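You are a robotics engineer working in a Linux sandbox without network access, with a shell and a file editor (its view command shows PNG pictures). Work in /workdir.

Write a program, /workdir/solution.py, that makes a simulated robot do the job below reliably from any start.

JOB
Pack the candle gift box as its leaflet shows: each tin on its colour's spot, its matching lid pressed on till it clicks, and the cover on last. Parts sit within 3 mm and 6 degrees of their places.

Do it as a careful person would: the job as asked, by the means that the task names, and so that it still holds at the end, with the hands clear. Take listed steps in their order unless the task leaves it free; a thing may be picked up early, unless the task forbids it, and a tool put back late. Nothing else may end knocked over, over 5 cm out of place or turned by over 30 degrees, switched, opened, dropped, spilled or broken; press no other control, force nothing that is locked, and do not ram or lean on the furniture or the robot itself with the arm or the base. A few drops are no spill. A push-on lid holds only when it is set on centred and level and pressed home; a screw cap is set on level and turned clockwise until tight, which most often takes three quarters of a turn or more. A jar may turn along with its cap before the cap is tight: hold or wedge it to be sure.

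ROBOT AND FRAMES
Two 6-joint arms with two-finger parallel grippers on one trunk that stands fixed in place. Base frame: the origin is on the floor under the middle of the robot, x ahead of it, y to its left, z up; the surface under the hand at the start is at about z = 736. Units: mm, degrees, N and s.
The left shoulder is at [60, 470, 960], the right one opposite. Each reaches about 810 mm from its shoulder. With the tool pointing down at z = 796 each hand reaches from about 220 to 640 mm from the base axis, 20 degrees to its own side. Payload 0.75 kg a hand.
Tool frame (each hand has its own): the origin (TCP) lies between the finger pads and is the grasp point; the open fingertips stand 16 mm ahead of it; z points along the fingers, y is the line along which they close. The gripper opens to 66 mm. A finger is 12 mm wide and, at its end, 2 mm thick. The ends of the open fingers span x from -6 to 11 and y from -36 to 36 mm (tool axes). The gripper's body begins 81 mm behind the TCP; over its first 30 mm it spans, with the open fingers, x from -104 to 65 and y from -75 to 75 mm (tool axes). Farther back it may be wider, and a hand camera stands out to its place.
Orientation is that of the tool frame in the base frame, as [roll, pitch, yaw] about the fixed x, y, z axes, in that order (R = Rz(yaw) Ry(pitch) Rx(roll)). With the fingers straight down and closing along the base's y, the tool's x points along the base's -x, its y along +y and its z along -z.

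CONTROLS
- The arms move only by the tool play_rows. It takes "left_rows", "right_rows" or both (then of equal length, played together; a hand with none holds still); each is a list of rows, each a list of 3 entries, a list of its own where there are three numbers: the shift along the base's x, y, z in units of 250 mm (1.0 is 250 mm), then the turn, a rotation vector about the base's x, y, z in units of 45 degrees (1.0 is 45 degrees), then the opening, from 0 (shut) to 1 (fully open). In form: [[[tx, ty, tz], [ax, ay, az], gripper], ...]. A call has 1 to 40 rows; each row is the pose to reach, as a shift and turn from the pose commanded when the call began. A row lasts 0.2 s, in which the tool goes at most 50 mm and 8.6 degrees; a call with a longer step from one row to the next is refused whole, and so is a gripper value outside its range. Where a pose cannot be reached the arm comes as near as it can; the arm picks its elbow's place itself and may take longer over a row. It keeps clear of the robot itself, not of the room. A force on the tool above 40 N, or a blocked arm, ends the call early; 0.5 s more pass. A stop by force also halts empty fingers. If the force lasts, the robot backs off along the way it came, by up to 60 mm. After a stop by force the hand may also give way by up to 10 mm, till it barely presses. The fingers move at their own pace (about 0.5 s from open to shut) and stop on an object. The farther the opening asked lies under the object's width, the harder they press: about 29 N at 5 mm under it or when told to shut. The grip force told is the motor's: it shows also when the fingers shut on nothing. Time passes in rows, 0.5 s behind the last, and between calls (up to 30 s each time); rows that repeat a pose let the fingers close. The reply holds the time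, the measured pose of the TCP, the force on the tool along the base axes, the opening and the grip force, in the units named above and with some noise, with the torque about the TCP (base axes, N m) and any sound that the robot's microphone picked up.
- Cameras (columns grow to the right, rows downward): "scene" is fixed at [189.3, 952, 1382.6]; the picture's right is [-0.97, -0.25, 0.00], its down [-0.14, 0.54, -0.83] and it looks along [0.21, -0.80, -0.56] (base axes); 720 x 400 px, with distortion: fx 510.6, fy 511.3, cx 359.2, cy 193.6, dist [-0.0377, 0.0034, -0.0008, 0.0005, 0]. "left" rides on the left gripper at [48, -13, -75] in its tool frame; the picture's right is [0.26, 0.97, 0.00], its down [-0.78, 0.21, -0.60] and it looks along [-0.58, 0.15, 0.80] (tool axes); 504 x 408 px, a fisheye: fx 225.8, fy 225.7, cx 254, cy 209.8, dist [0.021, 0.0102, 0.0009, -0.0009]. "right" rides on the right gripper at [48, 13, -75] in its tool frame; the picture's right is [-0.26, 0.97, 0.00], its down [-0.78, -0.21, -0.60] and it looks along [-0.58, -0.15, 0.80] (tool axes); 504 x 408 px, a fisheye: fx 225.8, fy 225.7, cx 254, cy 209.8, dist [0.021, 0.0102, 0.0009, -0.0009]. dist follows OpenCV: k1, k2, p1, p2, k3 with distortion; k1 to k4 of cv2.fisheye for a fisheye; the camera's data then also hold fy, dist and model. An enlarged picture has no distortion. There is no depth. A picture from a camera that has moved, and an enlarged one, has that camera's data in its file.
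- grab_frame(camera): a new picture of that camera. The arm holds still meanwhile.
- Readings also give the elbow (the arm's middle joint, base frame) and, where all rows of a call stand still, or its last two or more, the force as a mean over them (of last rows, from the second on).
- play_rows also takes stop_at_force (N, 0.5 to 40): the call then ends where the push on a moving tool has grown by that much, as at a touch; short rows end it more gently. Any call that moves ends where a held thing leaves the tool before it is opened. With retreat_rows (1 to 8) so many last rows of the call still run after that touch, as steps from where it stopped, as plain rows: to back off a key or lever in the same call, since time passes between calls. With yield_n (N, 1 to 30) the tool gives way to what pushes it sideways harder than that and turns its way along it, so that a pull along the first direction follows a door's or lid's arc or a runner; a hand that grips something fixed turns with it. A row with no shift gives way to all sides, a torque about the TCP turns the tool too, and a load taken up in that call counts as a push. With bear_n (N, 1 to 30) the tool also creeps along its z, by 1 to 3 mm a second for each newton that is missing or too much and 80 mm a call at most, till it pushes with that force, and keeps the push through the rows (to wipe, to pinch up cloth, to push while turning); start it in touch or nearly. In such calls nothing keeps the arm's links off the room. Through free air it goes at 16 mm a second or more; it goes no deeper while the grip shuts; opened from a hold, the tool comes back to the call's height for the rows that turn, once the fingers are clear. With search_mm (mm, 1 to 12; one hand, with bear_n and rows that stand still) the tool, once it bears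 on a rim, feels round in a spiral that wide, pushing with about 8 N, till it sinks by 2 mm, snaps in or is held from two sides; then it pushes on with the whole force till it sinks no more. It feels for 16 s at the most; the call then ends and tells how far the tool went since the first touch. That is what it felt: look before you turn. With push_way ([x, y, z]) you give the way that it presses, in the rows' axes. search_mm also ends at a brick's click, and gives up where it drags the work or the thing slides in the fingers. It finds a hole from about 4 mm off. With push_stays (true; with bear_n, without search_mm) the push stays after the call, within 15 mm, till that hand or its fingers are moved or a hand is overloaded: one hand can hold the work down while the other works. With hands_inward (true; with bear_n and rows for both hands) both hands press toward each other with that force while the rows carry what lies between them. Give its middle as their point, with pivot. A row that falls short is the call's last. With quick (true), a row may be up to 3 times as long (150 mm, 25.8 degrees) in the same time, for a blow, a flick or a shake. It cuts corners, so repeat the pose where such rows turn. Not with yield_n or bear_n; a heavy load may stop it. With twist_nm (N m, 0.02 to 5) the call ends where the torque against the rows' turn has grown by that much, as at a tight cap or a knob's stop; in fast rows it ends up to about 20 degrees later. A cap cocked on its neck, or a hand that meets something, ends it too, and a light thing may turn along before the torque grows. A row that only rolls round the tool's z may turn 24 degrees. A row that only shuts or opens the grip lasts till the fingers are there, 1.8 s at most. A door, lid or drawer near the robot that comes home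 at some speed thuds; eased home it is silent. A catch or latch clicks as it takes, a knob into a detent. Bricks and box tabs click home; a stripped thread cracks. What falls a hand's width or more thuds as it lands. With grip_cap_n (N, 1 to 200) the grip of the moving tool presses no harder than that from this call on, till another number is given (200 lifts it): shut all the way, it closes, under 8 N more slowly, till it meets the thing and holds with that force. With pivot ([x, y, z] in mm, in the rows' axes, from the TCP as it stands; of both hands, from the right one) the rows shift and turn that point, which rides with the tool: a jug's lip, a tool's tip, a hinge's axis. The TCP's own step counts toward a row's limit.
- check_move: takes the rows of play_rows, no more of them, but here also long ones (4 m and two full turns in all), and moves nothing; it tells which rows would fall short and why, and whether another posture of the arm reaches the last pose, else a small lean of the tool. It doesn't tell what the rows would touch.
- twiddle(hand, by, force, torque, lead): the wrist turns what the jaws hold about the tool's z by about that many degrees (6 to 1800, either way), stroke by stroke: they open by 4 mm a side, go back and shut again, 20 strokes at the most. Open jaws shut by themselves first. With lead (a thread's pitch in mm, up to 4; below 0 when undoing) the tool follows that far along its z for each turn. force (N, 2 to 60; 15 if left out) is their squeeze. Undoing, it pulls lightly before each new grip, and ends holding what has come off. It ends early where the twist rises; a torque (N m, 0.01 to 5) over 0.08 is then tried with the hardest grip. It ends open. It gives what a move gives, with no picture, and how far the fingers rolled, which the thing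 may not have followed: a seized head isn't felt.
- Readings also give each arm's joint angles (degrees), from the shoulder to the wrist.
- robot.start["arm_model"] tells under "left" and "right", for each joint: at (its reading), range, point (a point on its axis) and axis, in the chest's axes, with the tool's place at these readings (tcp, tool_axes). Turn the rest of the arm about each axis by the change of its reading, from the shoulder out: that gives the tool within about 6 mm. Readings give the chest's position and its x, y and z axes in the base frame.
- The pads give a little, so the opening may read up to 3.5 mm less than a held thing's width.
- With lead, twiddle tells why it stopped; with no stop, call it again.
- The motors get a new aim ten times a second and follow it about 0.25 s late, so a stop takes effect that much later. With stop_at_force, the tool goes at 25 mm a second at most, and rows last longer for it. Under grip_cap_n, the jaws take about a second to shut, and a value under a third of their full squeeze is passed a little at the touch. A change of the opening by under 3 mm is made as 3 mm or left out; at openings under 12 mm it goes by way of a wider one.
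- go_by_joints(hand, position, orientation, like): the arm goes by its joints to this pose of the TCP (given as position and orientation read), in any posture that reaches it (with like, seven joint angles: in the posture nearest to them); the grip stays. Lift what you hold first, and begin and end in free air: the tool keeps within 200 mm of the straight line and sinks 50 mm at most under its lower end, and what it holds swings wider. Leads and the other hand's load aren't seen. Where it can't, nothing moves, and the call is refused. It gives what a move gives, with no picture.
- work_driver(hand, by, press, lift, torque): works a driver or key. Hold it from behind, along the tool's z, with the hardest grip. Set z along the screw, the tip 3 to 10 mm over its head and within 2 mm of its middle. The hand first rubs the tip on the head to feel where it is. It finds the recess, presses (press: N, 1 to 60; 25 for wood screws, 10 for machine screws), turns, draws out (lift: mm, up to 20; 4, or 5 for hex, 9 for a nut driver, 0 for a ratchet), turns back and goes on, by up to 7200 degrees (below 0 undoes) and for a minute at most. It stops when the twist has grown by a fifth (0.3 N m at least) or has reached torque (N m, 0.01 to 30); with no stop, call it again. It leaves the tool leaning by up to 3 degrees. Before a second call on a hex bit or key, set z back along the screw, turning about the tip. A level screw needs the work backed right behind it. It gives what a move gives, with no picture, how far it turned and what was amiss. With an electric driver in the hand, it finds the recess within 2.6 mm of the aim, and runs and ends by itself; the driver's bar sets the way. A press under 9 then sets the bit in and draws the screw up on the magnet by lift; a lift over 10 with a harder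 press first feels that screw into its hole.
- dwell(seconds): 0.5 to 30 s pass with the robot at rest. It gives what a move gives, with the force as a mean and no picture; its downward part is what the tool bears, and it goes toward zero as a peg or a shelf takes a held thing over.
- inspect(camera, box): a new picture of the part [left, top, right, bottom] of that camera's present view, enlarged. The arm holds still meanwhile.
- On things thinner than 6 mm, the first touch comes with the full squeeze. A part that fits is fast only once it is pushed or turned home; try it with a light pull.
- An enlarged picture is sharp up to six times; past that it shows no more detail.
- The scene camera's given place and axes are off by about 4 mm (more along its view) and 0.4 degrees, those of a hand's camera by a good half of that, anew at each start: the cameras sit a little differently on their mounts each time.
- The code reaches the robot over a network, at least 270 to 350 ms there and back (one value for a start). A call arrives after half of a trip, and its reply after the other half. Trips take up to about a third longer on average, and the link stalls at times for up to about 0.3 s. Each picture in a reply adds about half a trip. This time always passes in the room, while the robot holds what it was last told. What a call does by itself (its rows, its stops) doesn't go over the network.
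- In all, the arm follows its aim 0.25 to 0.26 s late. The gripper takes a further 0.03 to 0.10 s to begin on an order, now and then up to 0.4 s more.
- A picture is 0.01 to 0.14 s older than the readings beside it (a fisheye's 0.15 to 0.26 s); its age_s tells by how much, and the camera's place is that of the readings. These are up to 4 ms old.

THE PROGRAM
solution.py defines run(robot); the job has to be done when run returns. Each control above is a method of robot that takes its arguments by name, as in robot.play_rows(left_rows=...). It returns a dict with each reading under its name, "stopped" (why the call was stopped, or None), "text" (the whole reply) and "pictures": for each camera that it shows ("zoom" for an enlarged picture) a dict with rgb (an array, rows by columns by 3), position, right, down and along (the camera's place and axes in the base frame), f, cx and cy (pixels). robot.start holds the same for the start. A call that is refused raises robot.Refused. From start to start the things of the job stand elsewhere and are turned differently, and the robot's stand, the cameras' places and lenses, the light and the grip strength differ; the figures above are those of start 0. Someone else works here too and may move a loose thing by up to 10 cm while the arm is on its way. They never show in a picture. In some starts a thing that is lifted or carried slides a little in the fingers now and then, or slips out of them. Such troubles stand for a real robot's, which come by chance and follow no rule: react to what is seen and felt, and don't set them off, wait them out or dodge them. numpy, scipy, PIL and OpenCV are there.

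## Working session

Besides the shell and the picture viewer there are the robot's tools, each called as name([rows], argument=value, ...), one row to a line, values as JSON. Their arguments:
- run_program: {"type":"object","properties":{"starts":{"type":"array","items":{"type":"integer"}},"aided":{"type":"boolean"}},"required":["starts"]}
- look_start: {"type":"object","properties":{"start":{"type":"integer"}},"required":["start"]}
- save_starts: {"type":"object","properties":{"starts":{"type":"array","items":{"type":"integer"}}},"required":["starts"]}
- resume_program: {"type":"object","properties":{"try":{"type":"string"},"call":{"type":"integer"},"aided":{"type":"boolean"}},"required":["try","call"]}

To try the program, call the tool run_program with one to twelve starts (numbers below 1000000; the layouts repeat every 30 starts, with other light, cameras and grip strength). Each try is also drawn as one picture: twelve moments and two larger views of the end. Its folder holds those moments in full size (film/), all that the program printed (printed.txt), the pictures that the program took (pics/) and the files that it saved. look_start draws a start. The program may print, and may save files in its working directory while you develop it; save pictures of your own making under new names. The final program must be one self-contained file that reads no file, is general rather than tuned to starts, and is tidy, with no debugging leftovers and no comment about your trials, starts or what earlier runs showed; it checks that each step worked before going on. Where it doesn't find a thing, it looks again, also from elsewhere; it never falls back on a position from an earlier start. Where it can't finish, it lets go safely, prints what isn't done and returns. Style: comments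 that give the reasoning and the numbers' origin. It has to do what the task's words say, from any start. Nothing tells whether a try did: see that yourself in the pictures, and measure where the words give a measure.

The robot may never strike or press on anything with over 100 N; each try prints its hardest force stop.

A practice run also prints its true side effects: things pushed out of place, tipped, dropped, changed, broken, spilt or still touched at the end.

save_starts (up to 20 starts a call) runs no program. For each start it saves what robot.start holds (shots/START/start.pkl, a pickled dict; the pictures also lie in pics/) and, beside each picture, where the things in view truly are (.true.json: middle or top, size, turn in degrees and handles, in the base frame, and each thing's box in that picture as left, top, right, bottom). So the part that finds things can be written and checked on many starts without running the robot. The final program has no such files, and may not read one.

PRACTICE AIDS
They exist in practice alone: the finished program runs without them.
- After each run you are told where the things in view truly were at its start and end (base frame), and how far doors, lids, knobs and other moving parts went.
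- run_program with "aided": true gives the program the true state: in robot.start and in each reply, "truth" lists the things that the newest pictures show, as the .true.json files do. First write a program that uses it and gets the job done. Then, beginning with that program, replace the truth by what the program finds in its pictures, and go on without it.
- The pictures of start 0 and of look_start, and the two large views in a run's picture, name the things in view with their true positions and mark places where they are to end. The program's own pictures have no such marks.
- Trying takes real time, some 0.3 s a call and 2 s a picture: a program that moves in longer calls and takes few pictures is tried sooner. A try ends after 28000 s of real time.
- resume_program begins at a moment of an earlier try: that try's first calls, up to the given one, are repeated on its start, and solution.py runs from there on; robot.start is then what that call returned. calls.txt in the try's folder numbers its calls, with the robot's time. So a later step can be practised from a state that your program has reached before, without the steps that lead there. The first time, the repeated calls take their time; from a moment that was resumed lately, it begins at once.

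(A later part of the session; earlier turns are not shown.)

```bash
cd /workdir && cat src/50_arm.py src/60_sight.py
```

```text
# ---------------------------------------------------------------- the arms

class Trouble(Exception):
    """A step did not go as planned."""


JOINTS = [0, 1, 3, 4, 5, 6]     # the third of the seven readings belongs to no joint
WRIST_LENGTH = 200.0            # wrist to TCP, from the arm model
REACH = (180.0, 598.0)          # shoulder to wrist; the arm is straight at 606 mm
FULL_GAP = 66.0
TOUCH = 7.0                     # N upward; friction alone shows as 3 N
STRAIGHT_DOWN = np.diag([-1.0, 1.0, -1.0])
# A joint stops short of its aim by its friction, and hangs below it by its load
# (for a lever of 500 mm). Both were measured by swinging the joints to and fro.
FRICTION = radians([0.18, 0.68, 0.38, 0.12, 0.10, 0.22])
SAG = radians([0.0, 1.15, 0.7, 3.0, 1.5, 0.0])
# N mm a radian, from how far the joints gave way under a push of 35 N.
STIFFNESS = np.array([240, 240, 240, 60, 70, 60]) * 1000.0
# The cameras' places in the tool frame, as the task gives them.
LENS_PLACE = {"left": (48, -13, -75), "right": (48, 13, -75)}


def tool_axes(yaw, lean):
    """Fingers down, camera facing yaw, the wrist leaning back from there (degrees).

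    The fingers always close along a level line, so upright things stay upright.
    """
    return rot(UP * radians(yaw)) @ rot((0, -radians(lean), 0)) @ STRAIGHT_DOWN


def heading(T):
    """The yaw of tool_axes for a tool pose."""
    return degrees(np.arctan2(-T[0, 1], T[1, 1]))


def wrist_of(T):
    return T[:3, 3] - WRIST_LENGTH * T[:3, 2]


class Arm:
    """One arm. Its joints' zero errors and its camera's seat are part of the estimate."""

    solids, known = (), True

    def __init__(self, robot, world, hand):
        self.robot, self.world, self.hand = robot, world, hand
        start, model = robot.start, robot.start["arm_model"][hand]
        chest = np.array(start["chest position"], float)
        self.zero = radians(model["at"])[JOINTS]
        self.limits = radians(model["range"])[JOINTS]
        self.points = np.array(model["point"])[JOINTS] + chest
        self.axes = unit(np.array(model["axis"])[JOINTS])
        self.home = pose(model["tcp"] + chest, squared_up(np.array(model["tool_axes"]).T))
        self.shoulder = self.points[1]
        self.q = self.zero.copy()
        self.read(start)
        self.mount = inv(self.chain(self.q)[0]) @ Picture(self, start["pictures"][hand]).read

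        self.parent = world.add("stand", [], None, pose(self.shoulder), spread(2, 2, 1, 0.6, 0.6, 0.3))
        self.offsets = np.zeros(6)
        world.enrol(self, radians([1.2, 0.7, 0.7, 3.5, 2.0, 2.0]))
        # However the joints are off, the fingertips are within some 5 mm of their reading.
        J, own = self.chain(self.q)[1][:3], np.ix_(self.index, self.index)
        world.cov[own] = inv(inv(world.cov[own]) + J.T @ J / 5 ** 2)
        self.tool = world.add("palm", [block(*b, "blind") for b in PALM], self, np.eye(4), np.zeros(6))
        self.lens = world.add("lens", [], self.tool, pose(LENS_PLACE[hand], self.mount[:3, :3]),
                              spread(1.8, 1.8, 2.2, 0.3, 0.3, 0.3))
        self.fingers = {s: world.add("finger", finger_solids(s), self.tool, np.eye(4), np.zeros(6))
                        for s in (-1, 1)}
        self.set_fingers()

        # Rows count from the commanded pose, which is not told. At the start it points
        # straight down, and the arm hangs below it by its sag.
        aim = self.chain(self.q + self.sag(self.q))[0]
        self.command = pose(aim[:3, 3], tool_axes(heading(aim), 0))
        self.side = np.zeros(6)         # which way each joint last moved, from -1 to 1
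        self.trim = np.zeros((2, 6))    # learnt extra aim, after moving down and after up
        self.opening = 1.0
        self.held, self.held_gap = None, 0.0
        self.clicks, self.stopped = 0, False

    # -- kinematics

    def chain(self, q):
        """The tool's pose, its Jacobian and the joints' axes for these angles."""
        T, points, axes = np.eye(4), [], []
        for axis, point, turn in zip(self.axes, self.points, q - self.zero):
            points.append(apply(T, point))
            axes.append(T[:3, :3] @ axis)
            R = rot(axis * turn)
            T = T @ pose(point - R @ point, R)
        T, axes = T @ self.home, np.array(axes)
        return T, np.c_[np.cross(axes, T[:3, 3] - np.array(points)), axes].T

    def solve(self, T, q):
        """Joint angles near q for a pose of the bare chain, or None."""
        q = q.copy()
        for _ in range(40):
            now, J = self.chain(q)
            error = twist_to(now, T)
            if np.abs(error).max() < 1e-5:
                return q
            step = np.linalg.lstsq(J, error, rcond=None)[0]
            q += step * min(1.0, 0.3 / np.abs(step).max())
        return None

    def stand(self):
        return self.parent.pose @ pose(-self.shoulder)

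    def true_pose(self, q):
        return self.stand() @ self.chain(q + self.offsets)[0]

    @property
    def pose(self):
        return self.true_pose(self.q)

    def sensitivity(self, points, pulls):
        (T, J), S = self.chain(self.q + self.offsets), self.stand()
        pulls, arms = pulls @ S[:3, :3], apply(inv(S), points) - T[:3, 3]
        return np.c_[pulls, np.cross(arms, pulls)] @ J

    def correct(self, change):
        self.offsets = self.offsets + change

    def lineage(self):
        return [self, self.parent]

    def stretch(self, T):
        return norm(wrist_of(T) - self.parent.local[:3, 3])

    def angles_for(self, T, near=None):
        """The readings at which the tool truly has this pose, or None."""
        near = self.zero if near is None else near
        q = self.solve(inv(self.stand()) @ T, near + self.offsets)
        if q is None:
            return None
        q -= self.offsets
        margin = radians(4)
        return q if ((q > self.limits[:, 0] + margin) & (q < self.limits[:, 1] - margin)).all() else None

    def reaches(self, T, margin=0.0):
        """In reach, and clear of the straight wrist, where it would flip (mm, degrees)."""
        if not REACH[0] < self.stretch(T) < REACH[1] - margin:
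            return False
        q = self.angles_for(T)
        return q is not None and q[4] > radians(13 + margin)

    def sag(self, q):
        """The hand's weight acts about 120 mm behind the TCP."""
        T, J = self.chain(q)
        return SAG * (J[2] + np.cross(J[3:].T, -120 * T[:3, 2])[:, 2]) / 500

    # -- moving

    def read(self, reply):
        h = self.hand
        T = pose(reply[h + "_position"],
                 Rotation.from_euler("xyz", reply[h + "_orientation"], degrees=True).as_matrix())
        self.q = radians(reply[h + "_joint angles"])[JOINTS]
        self.refine(T)
        self.gap = reply[h + "_finger_gap"]
        self.force = np.array(reply[h + "_ft_force"], float)

    def refine(self, T):
        """Angles are told to 0.1 degrees, a millimetre at the tool; a pose tells them finer."""
        q = self.solve(T, self.q)
        if q is not None:
            self.q = q

    def set_fingers(self):
        for side, finger in self.fingers.items():
            finger.local = pose((0, side * self.gap / 2, 0))

    def aim(self, q):
        """The pose to command so that the joints come to rest at q."""
        up = (1 + self.side) / 2
        extra = self.sag(q) + FRICTION * self.side + (1 - up) * self.trim[0] + up * self.trim[1]
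        return self.chain(q + extra)[0]

    def send(self, aims, **options):
        """Play commanded poses, split up as the limits of rows and calls demand."""
        steps, last = [], self.command
        for aim in aims:
            twist = twist_to(last, aim)
            n = int(max(norm(twist[:3]) / 48, degrees(norm(twist[3:])) / 8.4)) + 1
            steps += [twisted(last, twist * (i + 1) / n) for i in range(n)]
            last = aim
        for first in range(0, len(steps), 40):
            part = steps[first:first + 40]
            twists = [twist_to(self.command, T) for T in part]
            rows = [[(t[:3] / 250).tolist(), (degrees(t[3:]) / 45).tolist(), float(self.opening)]
                    for t in twists]
            try:
                reply = self.robot.play_rows(**{self.hand + "_rows": rows}, **options)
            except self.robot.Refused as refusal:
                raise Trouble(f"a move was refused: {refusal}") from None
            self.read(reply)
            self.set_fingers()
            self.command = part[-1]
            self.clicks += any(sound in str(reply.get("heard")) for sound in ("snap", "click"))
            if reply["stopped"]:
                # The robot now takes the measured pose for the commanded one.
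                self.command, self.stopped = self.chain(self.q)[0], True
                raise Trouble(reply["stopped"].split(";")[0])
            if self.held and not self.holds():
                raise Trouble(f"the {self.held.name} has slipped out")
        return reply

    def holds(self):
        """Fingers that lose a thing close further."""
        return self.gap > max(0.4 * self.held_gap, self.held_gap - 6)

    def back_off(self, height):
        """Rise from a stop into free air, and tell from the joints what is commanded."""
        q = self.q
        self.send([raised(self.command, height * u) for u in (0.25, 0.5, 0.75, 1, 1, 1)])
        self.side = np.clip((self.q - q) / radians(0.3), -1, 1)
        self.command, self.stopped = self.aim(self.q), False

    def follow(self, path, rest=2, learn=0.5):
        """Go through joint angles, aiming past each joint's friction; learn from the miss."""
        aims, last = [], self.q
        for q in path:
            before = self.side
            self.side = np.clip(before + (q - last) / radians(0.08), -1, 1)
            if not aims and np.abs((self.side - before) * FRICTION).max() > radians(0.3):
                aims.append(self.aim(last))     # take up the slack, so that all start together
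            aims.append(self.aim(q))
            last = q
        start = self.q
        self.send(aims + aims[-1:] * rest)
        moved = (np.abs(self.side) == 1) & (np.ptp([start, *path], axis=0) > radians(0.25))
        miss = np.clip(last - self.q, -radians(1), radians(1)) * moved
        # A joint that never stirred lacked aim toward its goal, whichever way it was led last.
        side = np.where(np.abs(self.q - start) < radians(0.04), np.sign(miss), self.side)
        same = np.array([side < 0, side > 0])
        self.trim = np.clip(self.trim + learn * miss * np.where(same, 1, 0.4), -0.08, 0.08)

    def line(self, start, goal, step):
        """Poses from start to goal, easing in and out. The wrist goes straight, so it
        stays in reach; the tool's height changes evenly."""
        turn = heading(goal) - heading(start)
        lean = rotvec(rot(-UP * radians(turn)) @ goal[:3, :3] @ start[:3, :3].T)
        length = max(norm(goal[:3, 3] - start[:3, 3]), 6 * np.hypot(turn, degrees(norm(lean))))
        n = int(1.3 * length / step) + 1
        poses = []
        for u in np.arange(1, n + 1) / n:
            u -= 0.3 * np.sin(2 * np.pi * u) / (2 * np.pi)
            R = rot(UP * radians(turn) * u) @ rot(lean * u) @ start[:3, :3]
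            place = (1 - u) * wrist_of(start) + u * wrist_of(goal) + WRIST_LENGTH * R[:, 2]
            place[2] = (1 - u) * start[2, 3] + u * goal[2, 3]
            poses.append(pose(place, R))
        return poses

    def go(self, *goals, step=40.0, rest=2, learn=0.5):
        """Move the tool through true poses, step mm a row at most."""
        path, q, start = [], self.q, self.pose
        for goal in goals:
            for T in self.line(start, goal, step):
                q = self.angles_for(T, q)
                if q is None:
                    raise Trouble(f"the {self.hand} arm cannot reach {T[:3, 3].round()}")
                path.append(q)
            start = goal
        self.follow(path, rest, learn)

    def settle(self, goal, within, tries=4):
        """Come to rest on a pose in free air, every joint ready to go on downward.

        An approach from the same side repeats within a millimetre, so each one is
        trimmed by the miss of the one before. Tells whether one came near enough.
        """
        q, above = self.angles_for(goal, self.q), self.angles_for(raised(goal, 5), self.q)
        if q is None or above is None:
            raise Trouble(f"the {self.hand} arm cannot reach {goal[:3, 3].round()}")
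        down = q - above
        side = np.where(np.abs(down) > radians(0.04), np.sign(down), np.where(self.side < 0, -1, 1))
        for attempt in range(tries + 1):
            error = twist_to(self.pose, goal)
            note('  settle', attempt, tw(error))  # DEV
            if norm(error[:2]) < within and abs(error[2]) < 1.5 * within and norm(error[3:]) < within / 80:
                return True
            if self.force[2] > TOUCH and error[2] < -2:
                raise Trouble(f"something is in the {self.hand} hand's way")
            if attempt < tries:
                past = np.clip(side * (self.q - q), 0, radians(0.7))
                back = side * (np.maximum(np.abs(down), radians(0.35)) + past)
                self.follow([q - back, q - back, q - back / 2, q], learn=max(0.3, 1 / (attempt + 1.5)))
        return False

    def grip(self, gap, **options):
        """Set the fingers' gap (mm) with the arm at rest."""
        self.opening = float(np.clip(gap / FULL_GAP, 0, 1))
        return self.send([self.command] * 3, **options)

    def push(self, point, more):
        """Add a force at a point of the hand that is in touch, without slipping sideways."""
        torque = self.sensitivity(point[None], np.asarray(more, float)[None])[0]
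        q = self.solve(self.command, self.q)
        aims = [self.chain(q + torque / STIFFNESS * u)[0] for u in (0.33, 0.67, 1, 1, 1)]
        return self.send(aims)
# ---------------------------------------------------------------- finding things

MAP_STEP = 3.0                               # mm a cell of the search maps
MAP_LOW, MAP_HIGH = (120, -620), (920, 720)  # all that either arm can reach


def paint_maps(rgb):
    hue, saturation, value = cv2.split(cv2.cvtColor(np.float32(rgb / 255), cv2.COLOR_RGB2HSV))
    return {name: ((hue - h0) % 360 <= h1 - h0) & (saturation >= s0) & (saturation <= s1)
            & (value >= v0) & (value <= v1 + 0.01) for name, (h0, h1, s0, s1, v0, v1) in HUES.items()}


def sample(image, pixels):
    return cv2.remap(image, np.float32(pixels), None, cv2.INTER_LINEAR)


class Search:
    """Looks for things that stand anywhere on the table in one picture, by their paints."""

    def __init__(self, world, picture):
        self.world, self.picture, self.camera = world, picture, picture.camera
        self.layers, self.maps = {}, {}
        rows, columns = picture.rgb.shape[:2]
        pixels = np.stack(np.meshgrid(np.arange(1, columns, 3), np.arange(1, rows, 3)), -1)
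        depth, paint = self.draw(pixels)
        self.depth, paint = (cv2.resize(np.float32(a), (columns, rows), interpolation=cv2.INTER_NEAREST)
                             for a in (depth * picture.shows(pixels), paint))
        # Paint that a known thing accounts for counts neither for nor against.
        foretold = paint_maps(paint[..., :3] * (paint != PAINT["table"]).any(-1, keepdims=True))
        self.votes = {}
        for name, there in paint_maps(cv2.GaussianBlur(picture.rgb, (0, 0), 0.8)).items():
            new = 1 - cv2.dilate(np.uint8(foretold[name]), np.ones((5, 5)))
            self.votes[name] = np.float32(np.where(there, new, -1.0))
        self.cells = np.stack(np.meshgrid(*(np.arange(a, b, MAP_STEP) for a, b in zip(MAP_LOW, MAP_HIGH)),
                                          indexing="ij"), -1)

    def draw(self, pixels, bodies=None):
        rays = self.picture.rays(pixels).reshape(-1, 3) @ self.camera[:3, :3].T
        depth, paint = self.world.cast(self.camera[:3, 3], rays, bodies)
        return depth.reshape(pixels.shape[:2]), paint.reshape(*pixels.shape[:2], 4)

    def pixels(self, points):
        """Where points show; off the picture if a known thing hides them."""
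        local = apply(inv(self.camera), points)
        pixels = self.picture.project(local)
        pixels[sample(self.depth, pixels) < norm(local, axis=-1) - 8] = -9
        return pixels

    def map(self, paint, z):
        """Seen from above at a height: 1 where the paint is, -1 where not, 0 if hidden."""
        if z not in self.layers:
            points = np.dstack([self.cells, np.full(self.cells.shape[:2], self.world.table.local[2, 3] + z)])
            self.layers[z] = self.pixels(points)
            # Under 21 degrees the view is too flat to place a thing by.
            self.layers[z][unit(points - self.camera[:3, 3])[..., 2] > -0.36] = -9
        if (paint, z) not in self.maps:
            self.maps[paint, z] = np.pad(sample(self.votes[paint], self.layers[z]), 70)
        return self.maps[paint, z]

    def candidates(self, body, yaws, count):
        """The best places on the table for a body."""
        groups, (nx, ny) = probes(body), self.cells.shape[:2]
        scores = np.zeros((len(yaws), nx, ny), np.float32)
        for score, yaw in zip(scores, yaws):
            for paint, sign, points in groups:
                steps = (apply(flat(0, 0, 0, yaw), points)[:, :2] / MAP_STEP).round().astype(int) + 70
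                votes = sum(self.map(paint, z)[i:i + nx, j:j + ny] for (i, j), z in zip(steps, points[:, 2]))
                score += votes * (sign / len(points) / len(groups))
            score[:] = cv2.GaussianBlur(score, (0, 0), 0.8)
        found = []
        while len(found) < count and scores.max() > 0.5:
            k, i, j = np.unravel_index(scores.argmax(), scores.shape)
            found.append(flat(*self.cells[i, j], 0, yaws[k]))
            scores[:, norm(self.cells - self.cells[i, j], axis=2) < 40] = 0
        return found

    def likeness(self, body, local):
        """How well a drawing of a round thing at about this pose fits the picture."""
        ghost = Body(body.name, body.solids, self.world.table, local)
        middle = apply(inv(self.camera) @ ghost.pose, ghost.middle)
        half = int(42 * self.picture.focal[0] / norm(middle)) + 4
        span = np.arange(-half, half + 1)
        pixels = self.picture.project(middle) + np.stack(np.meshgrid(span, span), -1)
        paint = self.draw(pixels[4:-4, 4:-4], [ghost])[1]
        drawn = cv2.GaussianBlur(np.float32(paint[..., :3] @ FEATURES), (0, 0), 1.0)
        return cv2.matchTemplate(self.picture.colours(pixels) @ FEATURES, drawn, cv2.TM_CCOEFF_NORMED).max()

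    def find(self, body, twins):
        """A pose for the body, or None. A tin and the lid of its colour are twins."""
        if not body.colour:
            # The leaflet faces the robot; of the others only the box has a front and a back.
            reach = {"box": 180, "leaflet": 24}.get(body.kind, 90)
            return next(iter(self.candidates(body, np.arange(-reach, reach, 4.0) - 90, 1)), None)
        best, eye = (0.6, None), self.camera[:3, 3] - self.world.table.local[:3, 3]
        for local in self.candidates(body, [0.0], 3):
            # The twin's top, on the same line of sight, must explain the picture less well.
            ray = local[:3, 3] + UP * body.high[2] - eye
            rivals = [self.likeness(twin, flat(*(eye + ray * (twin.high[2] - eye[2]) / ray[2])[:2]))
                      for twin in twins]
            fit = self.likeness(body, local)
            if fit > max([best[0]] + rivals):
                best = (fit, local)
        return best[1]


def painted_points(body, random):
    """Points spread evenly over the telling paints of a body: (paint, points, normals)."""
    found = {}
    for way in unit(random.normal(size=(80, 3))):
        eye = body.middle + 1e4 * way
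        disc = unit(np.cross(way, random.normal(size=(150, 3)))) * np.sqrt(random.random((150, 1)))
        rays = unit(body.middle + disc * norm(body.high - body.middle) - eye)
        hits = [solid.hit(eye, rays) for solid in body.solids]
        nearest = np.min([t for t, _ in hits], 0)
        for solid, (t, normal) in zip(body.solids, hits):
            met = (t == nearest) & np.isfinite(t)
            if solid.name in HUES:
                found.setdefault(solid.name, []).append(np.c_[eye + rays[met] * t[met, None], normal[met]])
    every = sum(len(rows) for parts in found.values() for rows in parts) // 300 + 1
    return [(name, *np.hsplit(np.vstack(parts)[::every], 2)) for name, parts in found.items()]


def find_fallen(world, body, pictures):
    """The pose, any way up, that best lays a body's paints on what several pictures show.

    Random poses are bred: the best are kept and varied by less and less. Gives the pose
    and its score, which is 1 if all of the paint is seen in all of the pictures.
    """
    random = np.random.default_rng(0)
    searches, patches = [Search(world, p) for p in pictures], painted_points(body, random)
    table = world.table.local[2, 3]

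    def rate(places, turns, blur):
        score, area = np.zeros((2, len(places)))
        for search, (name, points, normals) in itertools.product(searches, patches):
            points = (points - body.middle) @ turns.transpose(0, 2, 1) + places[:, None]
            sight = search.camera[:3, 3] - points
            facing = np.maximum((normals @ turns.transpose(0, 2, 1) * sight).sum(2), 0) / norm(sight, axis=2) ** 3
            # Print and shadow hide some paint, so missing paint counts only half.
            votes = cv2.GaussianBlur(np.maximum(search.votes[name], -0.5), (0, 0), blur)
            score += (facing * sample(votes, search.pixels(points))).sum(1)
            area += facing.sum(1)
        return score, area

    seeds = []
    for search in searches:
        pixels = np.argwhere(np.max([search.votes[name] for name, _, _ in patches], 0) > 0)[:, ::-1]
        rays = search.picture.rays(random.permutation(pixels)[:1500]) @ search.camera[:3, :3].T
        rays = rays[rays[:, 2] < -0.36]
        drop = table + random.uniform(0, 70, len(rays)) - search.camera[2, 3]
        seeds.append(search.camera[:3, 3] + rays * (drop / rays[:, 2])[:, None])
    places = np.vstack(seeds)
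    if len(places) < 60:
        return None, 0.0
    # Things mostly come to rest on a face, so that is how the first poses lie.
    turns = (Rotation.from_euler("z", random.uniform(0, 7, (len(places), 1)))
             * Rotation.from_euler("x", random.integers(0, 4, (len(places), 1)) * np.pi / 2))
    for scale in np.geomspace(1, 0.04, 22):
        matrices = turns.as_matrix()
        places[:, 2] = np.maximum(places[:, 2], table - (matrices[:, 2] @ (body.corners - body.middle).T).min(1))
        score, area = rate(places, matrices, 0.7 + 3 * scale)
        # Upright, lying and upturned poses are bred apart, so that none dies out early.
        order = np.argsort(-score)
        kept = np.concatenate([order[matrices[order, 2, 2].round() == way][:16] for way in (1, 0, -1)])
        best = order[0]
        result = pose(places[best], matrices[best]) @ pose(-body.middle), score[best] / (area[best] + 1e-12)
        parents = np.tile(kept, 16)
        noise = random.normal(size=(len(parents), 6)) * scale * np.repeat(np.linspace(0, 1, 16), len(kept))[:, None]
        places = places[parents] + 16 * noise[:, :3]
        turns = Rotation.from_rotvec(0.5 * noise[:, 3:]) * turns[parents]
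    return result
```

```bash
cd /workdir && cat src/65_scene.py src/70_plan.py
```

```text
# ---------------------------------------------------------------- keeping track

# A thing counts as seen when this share of its foretold edges is there. Tins mirror
# and carry print, and card differs little from the wooden rack, so less is asked of them.
SEEN_SHARE = {"tin": 0.45, "candle": 0.45, "lid": 0.6, "divider": 0.3, "leaflet": 0.4}
USUAL_SHARE = 0.5
FIXED = np.zeros(6)
IN_RACK = spread(0.7, 0.3, 0.2, 1, 0, 0.1)  # a divider's play in its groove
DRIFT = spread(0.15, 0.15, 0, 0, 0, 0.05)   # of a thing on the table, from picture to picture


def standing(body):
    """The doubt about a thing that stands on the table; round ones have no turn."""
    return spread(4, 4, 0, 0, 0, 0 if body.colour else 2.5)


def anyhow(body):
    """The doubt about a thing that may lie any way."""
    return spread(3, 3, 3, 4, 4, 0) if body.colour else spread(3, 3, 3, 3, 2, 2)


def borne_out(body, report, points=12):
    count, share = report.get(body, (0, 0))
    return count >= points and share >= SEEN_SHARE.get(body.kind, USUAL_SHARE)


class Scene:
    """The arms, the kit and the estimate, kept up to date picture by picture."""

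    def __init__(self, robot):
        self.robot, self.world = robot, World()
        self.table = self.world.table
        self.arms = {hand: Arm(robot, self.world, hand) for hand in HANDS}
        self.things = []
        self.box = self.thing("box", "box", box_solids())
        self.box.tops = {c: BOX_FLOOR for c in COLOURS}     # the height at which each colour shows
        self.cover = self.thing("cover", "cover", cover_solids())
        self.leaflet = self.thing("leaflet", "leaflet", leaflet_solids())
        self.rack = self.thing("rack", "rack", rack_solids())
        self.matchbox = self.thing("matchbox", "matchbox", matchbox_solids())
        self.lids = {c: self.thing(c + " lid", "lid", lid_solids(c), c) for c in COLOURS}
        self.tins = {c: self.thing(c + " tin", "tin", tin_solids(c), c) for c in COLOURS}
        short = divider_solids(SHORT_HALF, [0], (14, DIVIDER_HEIGHT))
        self.dividers = [
            self.thing("long divider", "divider", divider_solids(LONG_HALF, both(PITCH / 2), (0, 13.5))),
            self.thing("first short divider", "divider", short),
            self.thing("second short divider", "divider", short)]
        for divider, y in zip(self.dividers, RACK_SLOTS):
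            self.world.put(divider, self.rack, IN_RACK, flat(0, y, RACK_FLOOR))
        self.report = {}
        self.leaflet.worth = 3      # only an obstacle, and only roughly modelled
        # Till the arms are calibrated the filter is kept several times looser, so that an
        # early error cannot lock in. The pictures are kept to be fitted all at once.
        self.prior, self.album = self.world.cov.copy(), []
        self.world.slop, self.drift = 6 * SLOP, 8 * DRIFT

    def thing(self, name, kind, solids, colour=None):
        body = self.world.add(name, solids, self.table, np.eye(4), FIXED)
        body.kind, body.colour, body.known = kind, colour, False
        self.things.append(body)
        return body

    def packed(self, body):
        """A tin hides its spot, and any part darkens its compartment."""
        if body.colour and self.box.tops[body.colour] == BOX_FLOOR:
            self.box.tops[body.colour] = BOX_FLOOR + TIN_TOP
            self.box.solids.append(shade_solid(*SPOTS[body.colour], PITCH / 2, PITCH / 2))

    def closed(self, tin, lid):
        """Once a lid has clicked, it and its tin are one thing: a candle."""
        self.things.remove(lid)
        lid.known, tin.kind = False, "candle"
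        tin.shape(tin.solids + lid_solids(lid.colour, LID_SEAT))

    def seen(self, body, points=12):
        """Whether the last picture bore out where the body is thought to be."""
        return borne_out(body, self.report, points)

    def missed(self, body):
        return body in self.things and self.report.get(body, (0, 0))[0] >= 25 and body.worth > 0 and not self.seen(body)

    def take(self, arm, data):
        picture = Picture(arm, data)
        arm.refine(picture.read @ inv(arm.mount))
        picture.postures = {each: each.q for each in self.arms.values()}
        return picture

    def look(self, arm):
        """Take a picture with a hand's camera and bring the estimate up to date."""
        return self.digest(self.take(arm, self.robot.grab_frame(camera=arm.hand)["pictures"][arm.hand]))

    def peer(self, arm, points):
        """The same with an enlarged picture of some points far off; nothing is searched for."""
        wide = Picture(arm, self.robot.start["pictures"][arm.hand])
        pixels = wide.project(apply(inv(arm.lens.pose), points))
        half = np.clip(np.ptp(pixels, axis=0).max() / 2 + 12, 55, 150)
        middle = np.clip((pixels.min(0) + pixels.max(0)) / 2, half, np.array(wide.rgb.shape[1::-1]) - half)
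        box = [int(v) for v in np.r_[middle - half, middle + half]]
        picture = self.take(arm, self.robot.inspect(camera=arm.hand, box=box)["pictures"]["zoom"])
        return self.digest(picture, search=False)

    def calibrate(self):
        """Fit the arms' errors and the layout to all pictures so far, afresh."""
        world = self.world
        start = world.shifted * (np.diag(self.prior) > 0)
        world.cov, world.slop, self.drift = self.prior.copy(), SLOP, DRIFT
        for body in self.things:
            if body.known and body.parent is self.table:
                world.loosen(body, 20 * body.play)
        self.report = world.observe(self.album, (8, 5, 3, 2, 1.5), start)
        self.album = None

    def digest(self, picture, search=True):
        world = self.world
        if self.album is not None:
            self.album.append(picture)
            world.loosen(picture.arm.lens, spread(1, 1, 1, 0, 0, 0))
        for body in self.things:
            if body.known and body.parent in (self.table, self.box):
                world.loosen(body, self.drift * (body.play > 0))
        before = world.snapshot()
        self.report = world.observe([picture])
        # What carries other things comes first: they may only have moved along with it.
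        for rank in (True, False):
            nudged = [b for b in self.things if self.missed(b) and b.play.any()
                      and (b in (self.box, self.rack)) == rank and not self.missed(b.parent)]
            if nudged:
                before = self.refit(picture, nudged, before)
        if search:
            wanted = [b for b in self.things if b.kind != "divider" and b.parent is self.table
                      and not self.seen(b) and (b.astray or self.missed(b) or not b.known)]
            # Big things first: they steady the estimate, and they hide the spots and the
            # drawings that could be taken for tins or lids.
            places = {}
            for group in ([b for b in wanted if not b.colour], [b for b in wanted if b.colour]):
                if group:
                    self.seek(picture, group, places, before)
            for body in self.things:
                body.astray = self.missed(body) or body.astray and not self.seen(body)
        picture.camera = picture.arm.lens.pose
        return picture

    def refit(self, picture, group, before):
        """Fit again with these bodies free to have shifted; keep that for those it helps."""
        world, now = self.world, self.world.snapshot()
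        while group:
            world.restore(before)
            for body in group:
                world.loosen(body, 2 * body.play)
            loose = world.snapshot()
            report = world.observe([picture], (24, 8, 3, 2))
            helped = [b for b in group if borne_out(b, report) and report[b][1] > self.report[b][1] + 0.2]
            if helped == group:
                note('REFIT', [(b.name, self.report[b], report[b]) for b in group])  # DEV
                self.report = report
                return loose
            group = helped
        world.restore(now)
        return before

    def gauge(self, body, pictures):
        """Where on its parent pictures put a body that is left free, or None if nowhere."""
        now = self.world.snapshot()
        self.world.loosen(body, anyhow(body))
        report = self.world.observe(pictures, (20, 8, 3, 2))
        local = body.local
        self.world.restore(now)
        note('  gauge', report.get(body), tw(twist_to(np.eye(4), inv(body.local) @ local)))  # DEV
        return local if borne_out(body, report) else None

    def seek(self, picture, group, places, before):
        """Search for these bodies, and fit the picture again with those that prove true."""
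        world, lens = self.world, picture.arm.lens
        old = {body: self.report[body][1] if self.missed(body) else 0 for body in group}
        now = world.snapshot()
        for body in group:
            body.known = False
        picture.camera = lens.pose
        search = Search(world, picture)
        fresh = {body: search.find(body, [b for b in self.things if b.colour == body.colour and b is not body])
                 for body in group}
        fresh = {body: inv(lens.pose) @ self.table.pose @ local
                 for body, local in fresh.items() if local is not None and self.has_room(body, local)}
        world.restore(now)
        while fresh:
            world.restore(before)
            for body, in_view in {**places, **fresh}.items():
                self.introduce(body, lens.pose, in_view)
            report = world.observe([picture])
            false = [b for b in fresh if not borne_out(b, report) or report[b][1] < old[b] + 0.1]
            if not false:
                self.report = report
                places.update(fresh)
                note('FOUND', [(b.name, report[b]) for b in fresh])  # DEV
                return
            for body in false:
                del fresh[body]
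        world.restore(now)

    def seek_fallen(self, body, pictures):
        """Search for a body that may lie any way up, or on others; gives a pose or None."""
        known, body.known = body.known, False
        T, score = find_fallen(self.world, body, pictures)
        body.known = known
        note('FALLEN', body.name, len(pictures), score, T is not None and (apply(T, body.middle), tilt_of(T)))  # DEV
        return T if score > 0.4 else None

    def adopt(self, body, T, pictures):
        """Take a rough pose for the body's, and fit it to the pictures that it came from."""
        self.world.put(body, self.table, anyhow(body), inv(self.table.pose) @ T)
        self.report = self.world.observe(pictures, (16, 6, 3, 2))
        T = body.local
        note('ADOPT', body.name, self.report.get(body), T[:3, 3], tilt_of(T))  # DEV
        if tilt_of(T) < 4 and T[2, 3] < 1.5:
            self.world.put(body, self.table, standing(body), flat(*T[:2, 3], 0, yaw_of(T)))

    def has_room(self, body, local):
        """A tin or lid cannot stand on the table where something else does."""
        foot = apply(self.table.pose @ local, [5 * UP])
        return not body.colour or all(other.bounds.distance(apply(inv(other.pose), foot))[0] > 5
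                                      for other in self.things if other.known and other.parent is self.table)

    def introduce(self, body, camera, in_view):
        """Stand a body on the table where the camera's line of sight to its top leads."""
        T, top = inv(self.table.pose) @ camera @ in_view, probes(body)[0][2].mean(0)
        eye = apply(inv(self.table.pose), camera[:3, 3])
        ray = apply(T, top) - eye
        place = eye + ray * (top[2] - eye[2]) / ray[2] - apply(flat(0, 0, 0, yaw_of(T)), top)
        self.world.put(body, self.table, standing(body), flat(*place[:2], 0, yaw_of(T)))
# ---------------------------------------------------------------- planning

PAD = np.array([4.6, 0.0, 12.5])    # the middle of the fingertips' pads (tool axes)
VIEW_HEIGHT = 130.0                 # over the table; twice that of the tallest part
LEANS = (0, 10, 20, 27, 34, 42, 50)
WIDEST_HEADING = 125                # degrees either way; keeps the last joint off its stop


class Grip(NamedTuple):
    height: float       # of the pads on the thing
    width: float        # of the thing there
    gap: float          # of the fingers while they come down on it
    force: float        # N; 200 is the full squeeze
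    alongs: tuple       # places along the thing where it may be taken


# Each is taken so high that the fingertips stay above the box's rim when it is in:
# a tin by its neck, the cover by the knot of its bow. The hollow matchbox gets a light grip.
GRIPS = {
    "divider": Grip(21.5, 3.0, 24, 200, (0, 20, 44)),
    "tin": Grip(37.2, 2 * NECK_RADIUS, FULL_GAP, 200, (0,)),
    "lid": Grip(8.0, 2 * LID_RADIUS, FULL_GAP, 200, (0,)),
    "candle": Grip(LID_SEAT + 8.0, 2 * LID_RADIUS, 63, 200, (0,)),
    "matchbox": Grip(36.0, 2 * MATCHBOX_HALF[1], 38, 12, (0, 20)),
    "cover": Grip(42.0, 20.0, 42, 200, (0,)),
}
LET_GO = 7.0    # mm that the fingers open beyond a thing's width


def skin(corners, step):
    """Points on the edges of a convex solid and on the lines across it."""
    corners = np.asarray(corners, float)
    points = np.vstack([np.linspace(a, b, int(2 * norm(b - a) / step) + 2)
                        for a, b in itertools.combinations(corners, 2)])
    return np.vstack([corners, points[np.unique(points // step, axis=0, return_index=True)[1]]])


CAMERA_BODY = ((22, 68), (-36, 36), (-115, -66))
HAND_SKIN = np.vstack([skin(list(itertools.product(*part)), 16) for part in (*PALM, CAMERA_BODY)])
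FINGER_SKIN = np.vstack([skin(solid.corners, step) for solid, step in zip(finger_solids(1), (4, 10))])


def hand_points(gap):
    """Points on the hand, and the room that each needs: more, the farther from the tips."""
    finger = FINGER_SKIN + (0, gap / 2, 0)
    points = np.vstack([HAND_SKIN, finger, finger * (1, -1, 1)])
    return points, 0.1 * (16 - points[:, 2])


def held_pose(body, lean, along):
    """Where a thing sits in the tool frame when taken with this lean."""
    tool = pose((-along, 0, GRIPS[body.kind].height + lean / 20), tool_axes(0, lean)) @ pose(-PAD)
    return inv(tool)


class Planner:
    """Chooses tool poses that an arm reaches and that touch nothing."""

    def __init__(self, scene):
        self.scene = scene
        self.ground = []

    def map_table(self):
        """The table's edges are not known, but it must reach at least between the parts."""
        scene = self.scene
        corners = np.vstack([b.pose[:2, 3] for b in scene.things if b is not scene.leaflet])
        cells = grid(range(200, 700, 10), range(-300, 500, 10), 1)
        self.ground = cells[(cells @ ConvexHull(corners).equations.T).max(1) < 8, :2]

    def room(self, points, needs, ignore=()):
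        """The least room that these points have to spare from the table and the things."""
        least = (points[:, 2] - self.scene.table.local[2, 3] - needs).min()
        for body in self.scene.things:
            if body.known and body not in ignore:
                local = apply(inv(body.pose), points)
                near = body.bounds.distance(local) - needs < least
                if near.any():
                    least = min(least, *((s.distance(local[near]) - needs[near]).min() for s in body.solids))
        return least

    def stance(self, arm, body, held, place, gap, margin=0.3):
        """The best (cost, tool pose) for a thing, held so, to stand at a place."""
        points, needs = hand_points(gap)
        upper = points[:, 2] < 0
        options = []
        for turn in range(0, 360, 15 if body.colour else 180):
            tool = place @ flat(0, 0, 0, turn) @ inv(held)
            if abs(heading(tool)) < WIDEST_HEADING and arm.stretch(tool) < REACH[1]:
                # A hand that faces away from its shoulder is steadiest, a stretched arm less so.
                x, y, _ = tool[:3, 3] - arm.shoulder
                cost = (wrap(heading(tool) - degrees(np.arctan2(y, x))) / 90) ** 2
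                options.append((cost + (max(0, arm.stretch(tool) - 550) / 35) ** 2, tool))
        best = (np.inf, None)
        for cost, tool in sorted(options, key=lambda option: option[0]):
            if cost >= best[0]:
                break
            placed = apply(tool, points)
            tips = self.room(placed[~upper], needs[~upper], [body])
            rest = self.room(placed[upper], needs[upper], [body] if body.pose is not place else [])
            cost += max(0, 2.5 - tips) + max(0, 8 - rest) / 4
            if (cost < best[0] and min(tips, rest - 2) > 4 * (margin - 1)
                    and all(arm.reaches(raised(tool, h), 10 * margin) for h in (0, 55))):
                best = (cost, tool)
        return best

    def plan(self, arm, body, source, target):
        """The best (cost, held pose) for one arm to move a thing between two places."""
        grip, best = GRIPS[body.kind], (np.inf, None)
        for along, lean in itertools.product(grip.alongs, LEANS):
            cost, held = (lean / 22) ** 2 + max(0, lean - 34) / 2 + along / 15, held_pose(body, lean, along)
            for place, gap in ((target, grip.width + LET_GO), (source, grip.gap)):
                if cost < best[0]:
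                    cost += self.stance(arm, body, held, place, gap, 1.0)[0]
            if cost < best[0]:
                best = (cost, held)
        return best

    def free_places(self, body, near):
        """Places on the table with room for a thing and the fingers, those nearest to some arms first."""
        table = self.scene.table.local[2, 3]
        others = [b for b in self.scene.things if b.known and b is not body and b.parent is self.scene.table]
        (x, y, _), yaw = body.high, yaw_of(body.pose)
        spine = grid(np.linspace(y - x, x - y, 5), [0], 7)
        for cell in sorted(self.ground, key=lambda c: max(norm(c - arm.shoulder[:2]) for arm in near)):
            place = flat(*cell, table, yaw)
            room = min((b.solids[0] if b.colour and tilt_of(b.pose) < 5 else b.bounds).distance(
                apply(inv(b.pose) @ place, spine)).min() for b in others)
            if room > (y + 16 if body.colour else 1.4 * y + 10):
                yield place

    def relay(self, body, target):
        """The best (cost, arm, held pose, free place on the table) to pass a thing on."""
        arms = self.scene.arms.values()
        best = (np.inf, None, None, None)
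        for place in itertools.islice(self.free_places(body, arms), 0, 60, 6):
            cost, arm, held = self.choose(body, body.pose, place)
            if cost < best[0]:
                cost += self.choose(body, place, target)[0]
            if cost < best[0]:
                best = (cost, arm, held, place)
        return best

    def choose(self, body, source, target):
        """The best (cost, arm, held pose) to move a thing between two places."""
        plans = {arm: self.plan(arm, body, source, target) for arm in self.scene.arms.values()}
        arm = min(plans, key=lambda each: plans[each][0])
        return plans[arm][0], arm, plans[arm][1]

    def viewpoint(self, arm, point, distance, lean, turn=0):
        """A tool pose that faces a point on the table from a distance, or None."""
        x, y, _ = point - arm.shoulder
        yaw = degrees(np.arctan2(y, x)) + turn
        above = flat(*point[:2], self.scene.table.local[2, 3] + VIEW_HEIGHT, yaw)
        tool = pose(apply(above, (-distance, 0, 0)), tool_axes(yaw, lean))
        points, needs = hand_points(FULL_GAP)
        if abs(yaw) < WIDEST_HEADING and arm.reaches(tool, 10) and self.room(apply(tool, points), needs) > 20:
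            return tool
        return None

    def route(self, arm, goal):
        """Poses that lead up, across and down to a goal, no higher than need be."""
        points, needs = hand_points(arm.gap)
        if arm.held:
            load = apply(arm.held.local, skin(arm.held.bounds.corners, 12))
            points, needs = np.vstack([points, load]), np.r_[needs, np.zeros(len(load))]
        start = arm.pose
        level = min(start[2, 3], goal[2, 3])
        for back, lift in sorted(itertools.product((0, 50, 100), range(0, 150, 15)), key=sum):
            ends = [raised(T, max(0, level + lift - T[2, 3])) for T in (start, goal)]
            vias = [ends[0]] + [pose((-back, 0, 0)) @ T for T in ends if back] + [ends[1]]
            way = [T for a, b in zip(vias, vias[1:]) for T in arm.line(a, b, 25)]
            if all(arm.reaches(T) for T in vias) and all(
                    self.room(apply(T, points), needs, [arm.held]) > 14 for T in [ends[0]] + way):
                vias.append(goal)
                return [b for a, b in zip([start] + vias, vias) if np.abs(a - b).max() > 1e-6]
        raise Trouble(f"the {arm.hand} arm has no clear way to {goal[:3, 3].round()}")
```

```bash
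cd /workdir && cat src/80_job.py
```

```text
# ---------------------------------------------------------------- handling

# Views as (x, y, height over the table, heading, lean). They differ in every joint,
# which is what tells the joints' errors apart.
SURVEY = {
    "right": [(400, -200, 150, 70, 15), (430, -60, 140, 35, 25), (440, -230, 150, -45, 5),
              (400, -50, 130, 90, 20), (420, -200, 150, 20, -5), (330, -250, 190, 0, 10)],
    "left": [(330, 330, 190, 0, 10), (400, 380, 150, 45, 5), (380, 180, 140, -30, 25),
             (400, 200, 130, -90, 20), (370, 300, 150, -70, 10), (400, 300, 150, -20, -5)],
}
PARK = {"left": (290, 440, 220, 0, 0), "right": (290, -420, 220, 0, 0)}
# One view takes in some 200 mm of table round the spot that it faces.
SEARCH_SPOTS = grid((310, 490, 670), range(-280, 460, 180), 0)
# Distances and leans at which a spot shows just short of the fingertips, clear of them.
GLANCES = ((20, 0), (70, 15), (130, 30), (210, 40))
WATCH = (250, 40)   # the same for a hand that watches the other, outside of its sweep
FINGERTIP = np.array([7.0, 0.0, 15.7])


class Seat(NamedTuple):
    """Where a thing is to go."""
    parent: Body
    local: np.ndarray
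    mouth: float = 0.0      # the height over the seat at which the thing begins to enter
    within: float = 3.0     # how well it must be lined up there
    proud: float = 2.5      # how far above the seat it may be found and still be in
    play: np.ndarray = FIXED

    @property
    def pose(self):
        return self.parent.pose @ self.local

    def error(self, body, T):
        """How far a pose is off: sideways, in height (mm) and in turn (degrees)."""
        E = inv(self.pose) @ T
        shift = apply(E, body.middle) - body.middle
        return norm(shift[:2]), shift[2], np.hypot(tilt_of(E), 0 if body.colour else wrap(yaw_of(E), 180))

    def takes(self, body, T):
        side, height, turn = self.error(body, T)
        return side < 6 and abs(height) < self.proud + 1 and turn < 7


def in_hand(body):
    """The doubt about a held thing. The pads fix it along their own line."""
    if body.kind == "divider":
        return spread(1.5, 0.4, 1.5, 1, 1.5, 0.7)
    return spread(2, 1, 2, 2, 3, 0) if body.colour else spread(2, 1, 2, 1.5, 2, 1.5)


class Hands:
    """The single actions: looking, taking, setting down and pressing."""

    def __init__(self, robot):
        self.scene = scene = Scene(robot)
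        self.robot, self.world, self.arms, self.planner = robot, scene.world, scene.arms, Planner(scene)

    def view(self, x, y, height, yaw, lean):
        return pose((x, y, self.scene.table.local[2, 3] + height), tool_axes(yaw, lean))

    def other(self, arm):
        return self.arms["left" if arm.hand == "right" else "right"]

    def travel(self, arm, goal):
        arm.go(*self.planner.route(arm, goal))

    def park(self, arm):
        goal = self.view(*PARK[arm.hand])
        if norm(goal[:3, 3] - arm.pose[:3, 3]) > 30:
            self.travel(arm, goal)

    def make_way(self, arm, point):
        """Park the other arm, unless it is a good way off on its own side."""
        side = 1 if arm.hand == "left" else -1
        if side * (point[1] - self.other(arm).pose[1, 3]) < 330:
            self.park(self.other(arm))

    # -- looking

    def survey(self):
        scene = self.scene
        for hand, arm in self.arms.items():
            scene.digest(scene.take(arm, self.robot.start["pictures"][hand]))
        for hand, views in SURVEY.items():
            arm = self.arms[hand]
            self.other(arm).go(self.view(*PARK[self.other(arm).hand]))
            for view in views:
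                arm.go(self.view(*view))
                scene.look(arm)
        scene.calibrate()

    def glance(self, point, turn=0):
        """Look at a spot with whichever hand gets nearest; gives a list of at most one picture."""
        for distance, lean in GLANCES:
            for arm in sorted(self.arms.values(), key=lambda a: norm(a.shoulder - point)):
                goal = self.planner.viewpoint(arm, point, distance, lean, turn)
                if goal is not None:
                    self.make_way(arm, goal[:3, 3])
                    arm.opening = 1.0
                    self.travel(arm, goal)
                    return [self.scene.look(arm)]
        return []

    def find(self, body):
        """Look for a thing where it last was, then all over the table."""
        scene, last = self.scene, apply(body.pose, body.middle)
        note('FIND', body.name, last)  # DEV
        spots = sorted(SEARCH_SPOTS, key=lambda spot: norm((spot - last)[:2]))
        for spot in ([last] if body.known else []) + spots:
            pictures = self.glance(spot)
            if not pictures:
                continue
            if scene.seen(body):
                return
            T = scene.seek_fallen(body, pictures) if body.kind in GRIPS else None
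            if T is None and spot is not last:
                continue
            pictures = pictures if T is None else []
            for turn in (40, -40, 0):
                if len(pictures) < 3:
                    pictures += self.glance(spot if T is None else apply(T, body.middle), turn)
                if scene.seen(body):
                    return
            T = scene.seek_fallen(body, pictures) if body.kind in GRIPS and len(pictures) > 1 else None
            if T is not None:
                scene.adopt(body, T, pictures)
                return
        raise Trouble(f"the {body.name} is nowhere to be seen")

    def post_watcher(self, arm, seat):
        """Have the other hand's camera face a seat from the side; gives that arm or None."""
        watcher = self.other(arm)
        goal = self.planner.viewpoint(watcher, seat.pose[:3, 3], *WATCH)
        if goal is None or norm(goal[:3, 3] - arm.pose[:3, 3]) < WATCH[0] - 20:
            return None
        if norm(goal[:3, 3] - watcher.pose[:3, 3]) > 15:
            self.travel(watcher, goal)
        return watcher

    # -- taking

    def take(self, arm, body, held):
        """Close the fingers on a thing, so that it has this pose in the hand."""
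        scene, grip = self.scene, GRIPS[body.kind]
        tool = self.planner.stance(arm, body, held, body.pose, grip.gap)[1]
        on_body, clear = inv(body.pose) @ tool, body.high[2] - grip.height + 9

        def goal(height):
            return body.pose @ raised(on_body, height) @ inv(arm.tool.local)

        def look():
            scene.look(arm)
            if not scene.seen(body) or norm((body.pose @ on_body - tool)[:3, 3]) > 10:
                body.astray = not scene.seen(body)
                raise Trouble(f"the {body.name} is not where it was")

        self.make_way(arm, tool[:3, 3])
        arm.opening = 1.0
        self.travel(arm, goal(clear + 25))
        look()
        arm.opening = grip.gap / FULL_GAP
        arm.go(goal(clear), step=12, learn=0.8)
        look()
        arm.settle(goal(clear), 2.0)
        arm.go(goal(0), step=6)
        arm.settle(goal(0), 1.3)
        arm.grip(0, grip_cap_n=grip.force)
        note('gripped', body.name, arm.gap, tw(twist_to(arm.pose, goal(0))), arm.force)  # DEV
        # The pads give, so the gap reads up to 3.5 mm less than the width.
        if not max(0.6, grip.width - 3.5) < arm.gap < grip.width + 1.5:
            raise Trouble(f"the fingers did not close well on the {body.name}")
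        local = inv(arm.tool.pose) @ body.pose @ on_body @ held
        local[1, 3] -= apply(local, UP * grip.height)[1]
        self.world.put(body, arm.tool, 0.4 * in_hand(body), local)
        arm.held, arm.held_gap, body.play = body, arm.gap, in_hand(body)

    # -- setting down

    def set_down(self, arm, seat, carry=True):
        """Bring the held thing to a seat, let it in, let go, and see that it sits there."""
        scene, body = self.scene, arm.held
        gap = GRIPS[body.kind].width + LET_GO
        tool = self.planner.stance(arm, body, body.local, seat.pose, gap)[1] if carry else arm.pose
        if tool is None:
            raise Trouble(f"the {body.name} cannot be put there as it is held")
        local = seat.local @ flat(0, 0, 0, yaw_of(inv(seat.pose) @ tool @ body.local))
        if not body.colour:
            local = local @ flat(0, 0, 0, -wrap(yaw_of(local) - yaw_of(seat.local), 180))
        # The hand's own camera sees a divider only edge on, and the cover hides the box from it.
        watched = body.kind in ("divider", "cover") and seat.parent is scene.box
        holder = next((b for b in (scene.box, scene.rack) if b in seat.parent.lineage()), None)

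        def goal(height):
            return raised(seat.parent.pose @ local @ inv(arm.tool.local @ body.local), height)

        def look():
            pictures, seen = [], holder is None
            if watcher:
                corners = body.bounds.corners
                pictures.append(scene.peer(watcher, np.vstack([apply(body.pose, corners), apply(seat.pose, corners)])))
                note('  peer', scene.report.get(body), scene.report.get(holder), 'off', tw(twist_to(np.eye(4), inv(seat.parent.pose @ local) @ body.pose)))  # DEV
                seen = seen or scene.seen(holder)
            pictures.append(scene.look(arm))
            note('  own', scene.report.get(body), scene.report.get(seat.parent), 'off', tw(twist_to(np.eye(4), inv(seat.parent.pose @ local) @ body.pose)), 'slid', arm.held and tw(twist_to(first, body.local)), arm.gap, arm.force)  # DEV
            if arm.held and not (seen or scene.seen(holder)) and (watcher or scene.missed(holder)):
                holder.astray = True
                raise Trouble(f"the {holder.name} is not where it was")
            return pictures

        def follow():
            self.world.loosen(body, (0.3 if watcher or not watched else 0.05) * in_hand(body))
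            look()

        first = body.local  # DEV
        if carry:
            arm.go(raised(arm.pose, 25), step=10, learn=0.8)
        watcher = self.post_watcher(arm, seat) if watched else None
        if carry:
            if not watcher:
                self.make_way(arm, seat.pose[:3, 3])
            self.travel(arm, goal(seat.mouth + 22))
            self.world.loosen(body, in_hand(body) * (watcher is not None or not watched))
            look()
            arm.go(goal(seat.mouth + 6), step=8, learn=0.8)
        follow()
        self.let_in(arm, seat, goal, follow)

        arm.held = None
        on_table = seat.parent is scene.table
        E = inv(seat.parent.pose @ local) @ body.pose
        shift = flat(*E[:2, 3]) if on_table or seat.play.any() else np.eye(4)
        self.world.put(body, seat.parent, standing(body) if on_table else seat.play, local @ shift)
        arm.grip(gap, grip_cap_n=200)
        arm.go(raised(arm.pose, 28), step=10, learn=0)
        arm.grip(FULL_GAP)
        if seat.parent is scene.box:
            scene.packed(body)
        pictures = look()
        found = scene.gauge(body, pictures[::-1] if body.kind == "divider" else pictures)
        note('placed', body.name, np.array(seat.error(body, body.pose)))  # DEV
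        if not on_table and (found is None or not seat.takes(body, body.parent.pose @ found)):
            self.unseat(body, found)
            raise Trouble(f"the {body.name} does not sit right")

    def unseat(self, body, local=None):
        """Give up what is assumed about a thing, so that it is looked at afresh."""
        T = body.parent.pose @ (body.local if local is None else local)
        self.world.put(body, self.scene.table, anyhow(body), inv(self.scene.table.pose) @ T)
        body.astray = True

    def let_in(self, arm, seat, goal, follow):
        """Line the held thing up and lower it in stages; where it catches, lift and try again.

        The arm yields 1 mm to 1.4 N, so a stage of 9 mm presses with 13 N at most.
        """
        body = arm.held
        for attempt in range(8):
            arm.settle(goal(seat.mouth + 2), seat.within, 7)
            for height in [*np.arange(seat.mouth - 9, 4, -9), -2]:
                arm.go(goal(height), step=20, learn=0)
                short = arm.pose[2, 3] - goal(height)[2, 3]
                note('  down', float(height), 'short', float(short), arm.force)  # DEV
                if short > 4.5:
                    break
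            for holder in (self.scene.box, self.scene.rack):
                if holder in seat.parent.lineage():
                    self.world.loosen(holder, 0.4 * standing(holder))
            follow()
            if seat.error(body, body.pose)[1] < seat.proud:
                return
            note('BLOCKED')  # DEV
            arm.go(goal(seat.mouth + 7), step=8, learn=0)
            follow()
        raise Trouble(f"the {body.name} does not go in")

    def press(self, arm, lid):
        """Press on a lid's middle with the shut fingertips, harder and harder; tells if it clicked."""
        axes, clicks = arm.pose[:3, :3], arm.clicks
        top = apply(lid.pose, UP * LID_HEIGHT)

        def goal(height):
            return pose(top + UP * height, axes) @ pose(-FINGERTIP)

        arm.grip(0)
        arm.go(goal(9), step=8, learn=0.8)
        arm.settle(goal(7), 2.0)
        arm.go(goal(-2), step=8, learn=0)
        # Push fits take up to about 25 N, and the robot stops at 40 N.
        for force in (12, 18, 24, 29, 34):
            if arm.clicks == clicks:
                arm.push(top, arm.force * (0.3, 0.3, 1) - UP * force)
                note('PUSH', force, arm.force, tw(twist_to(goal(0), arm.pose)))  # DEV
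        arm.go(goal(22), step=10, learn=0)
        arm.grip(FULL_GAP)
        return arm.clicks > clicks
```

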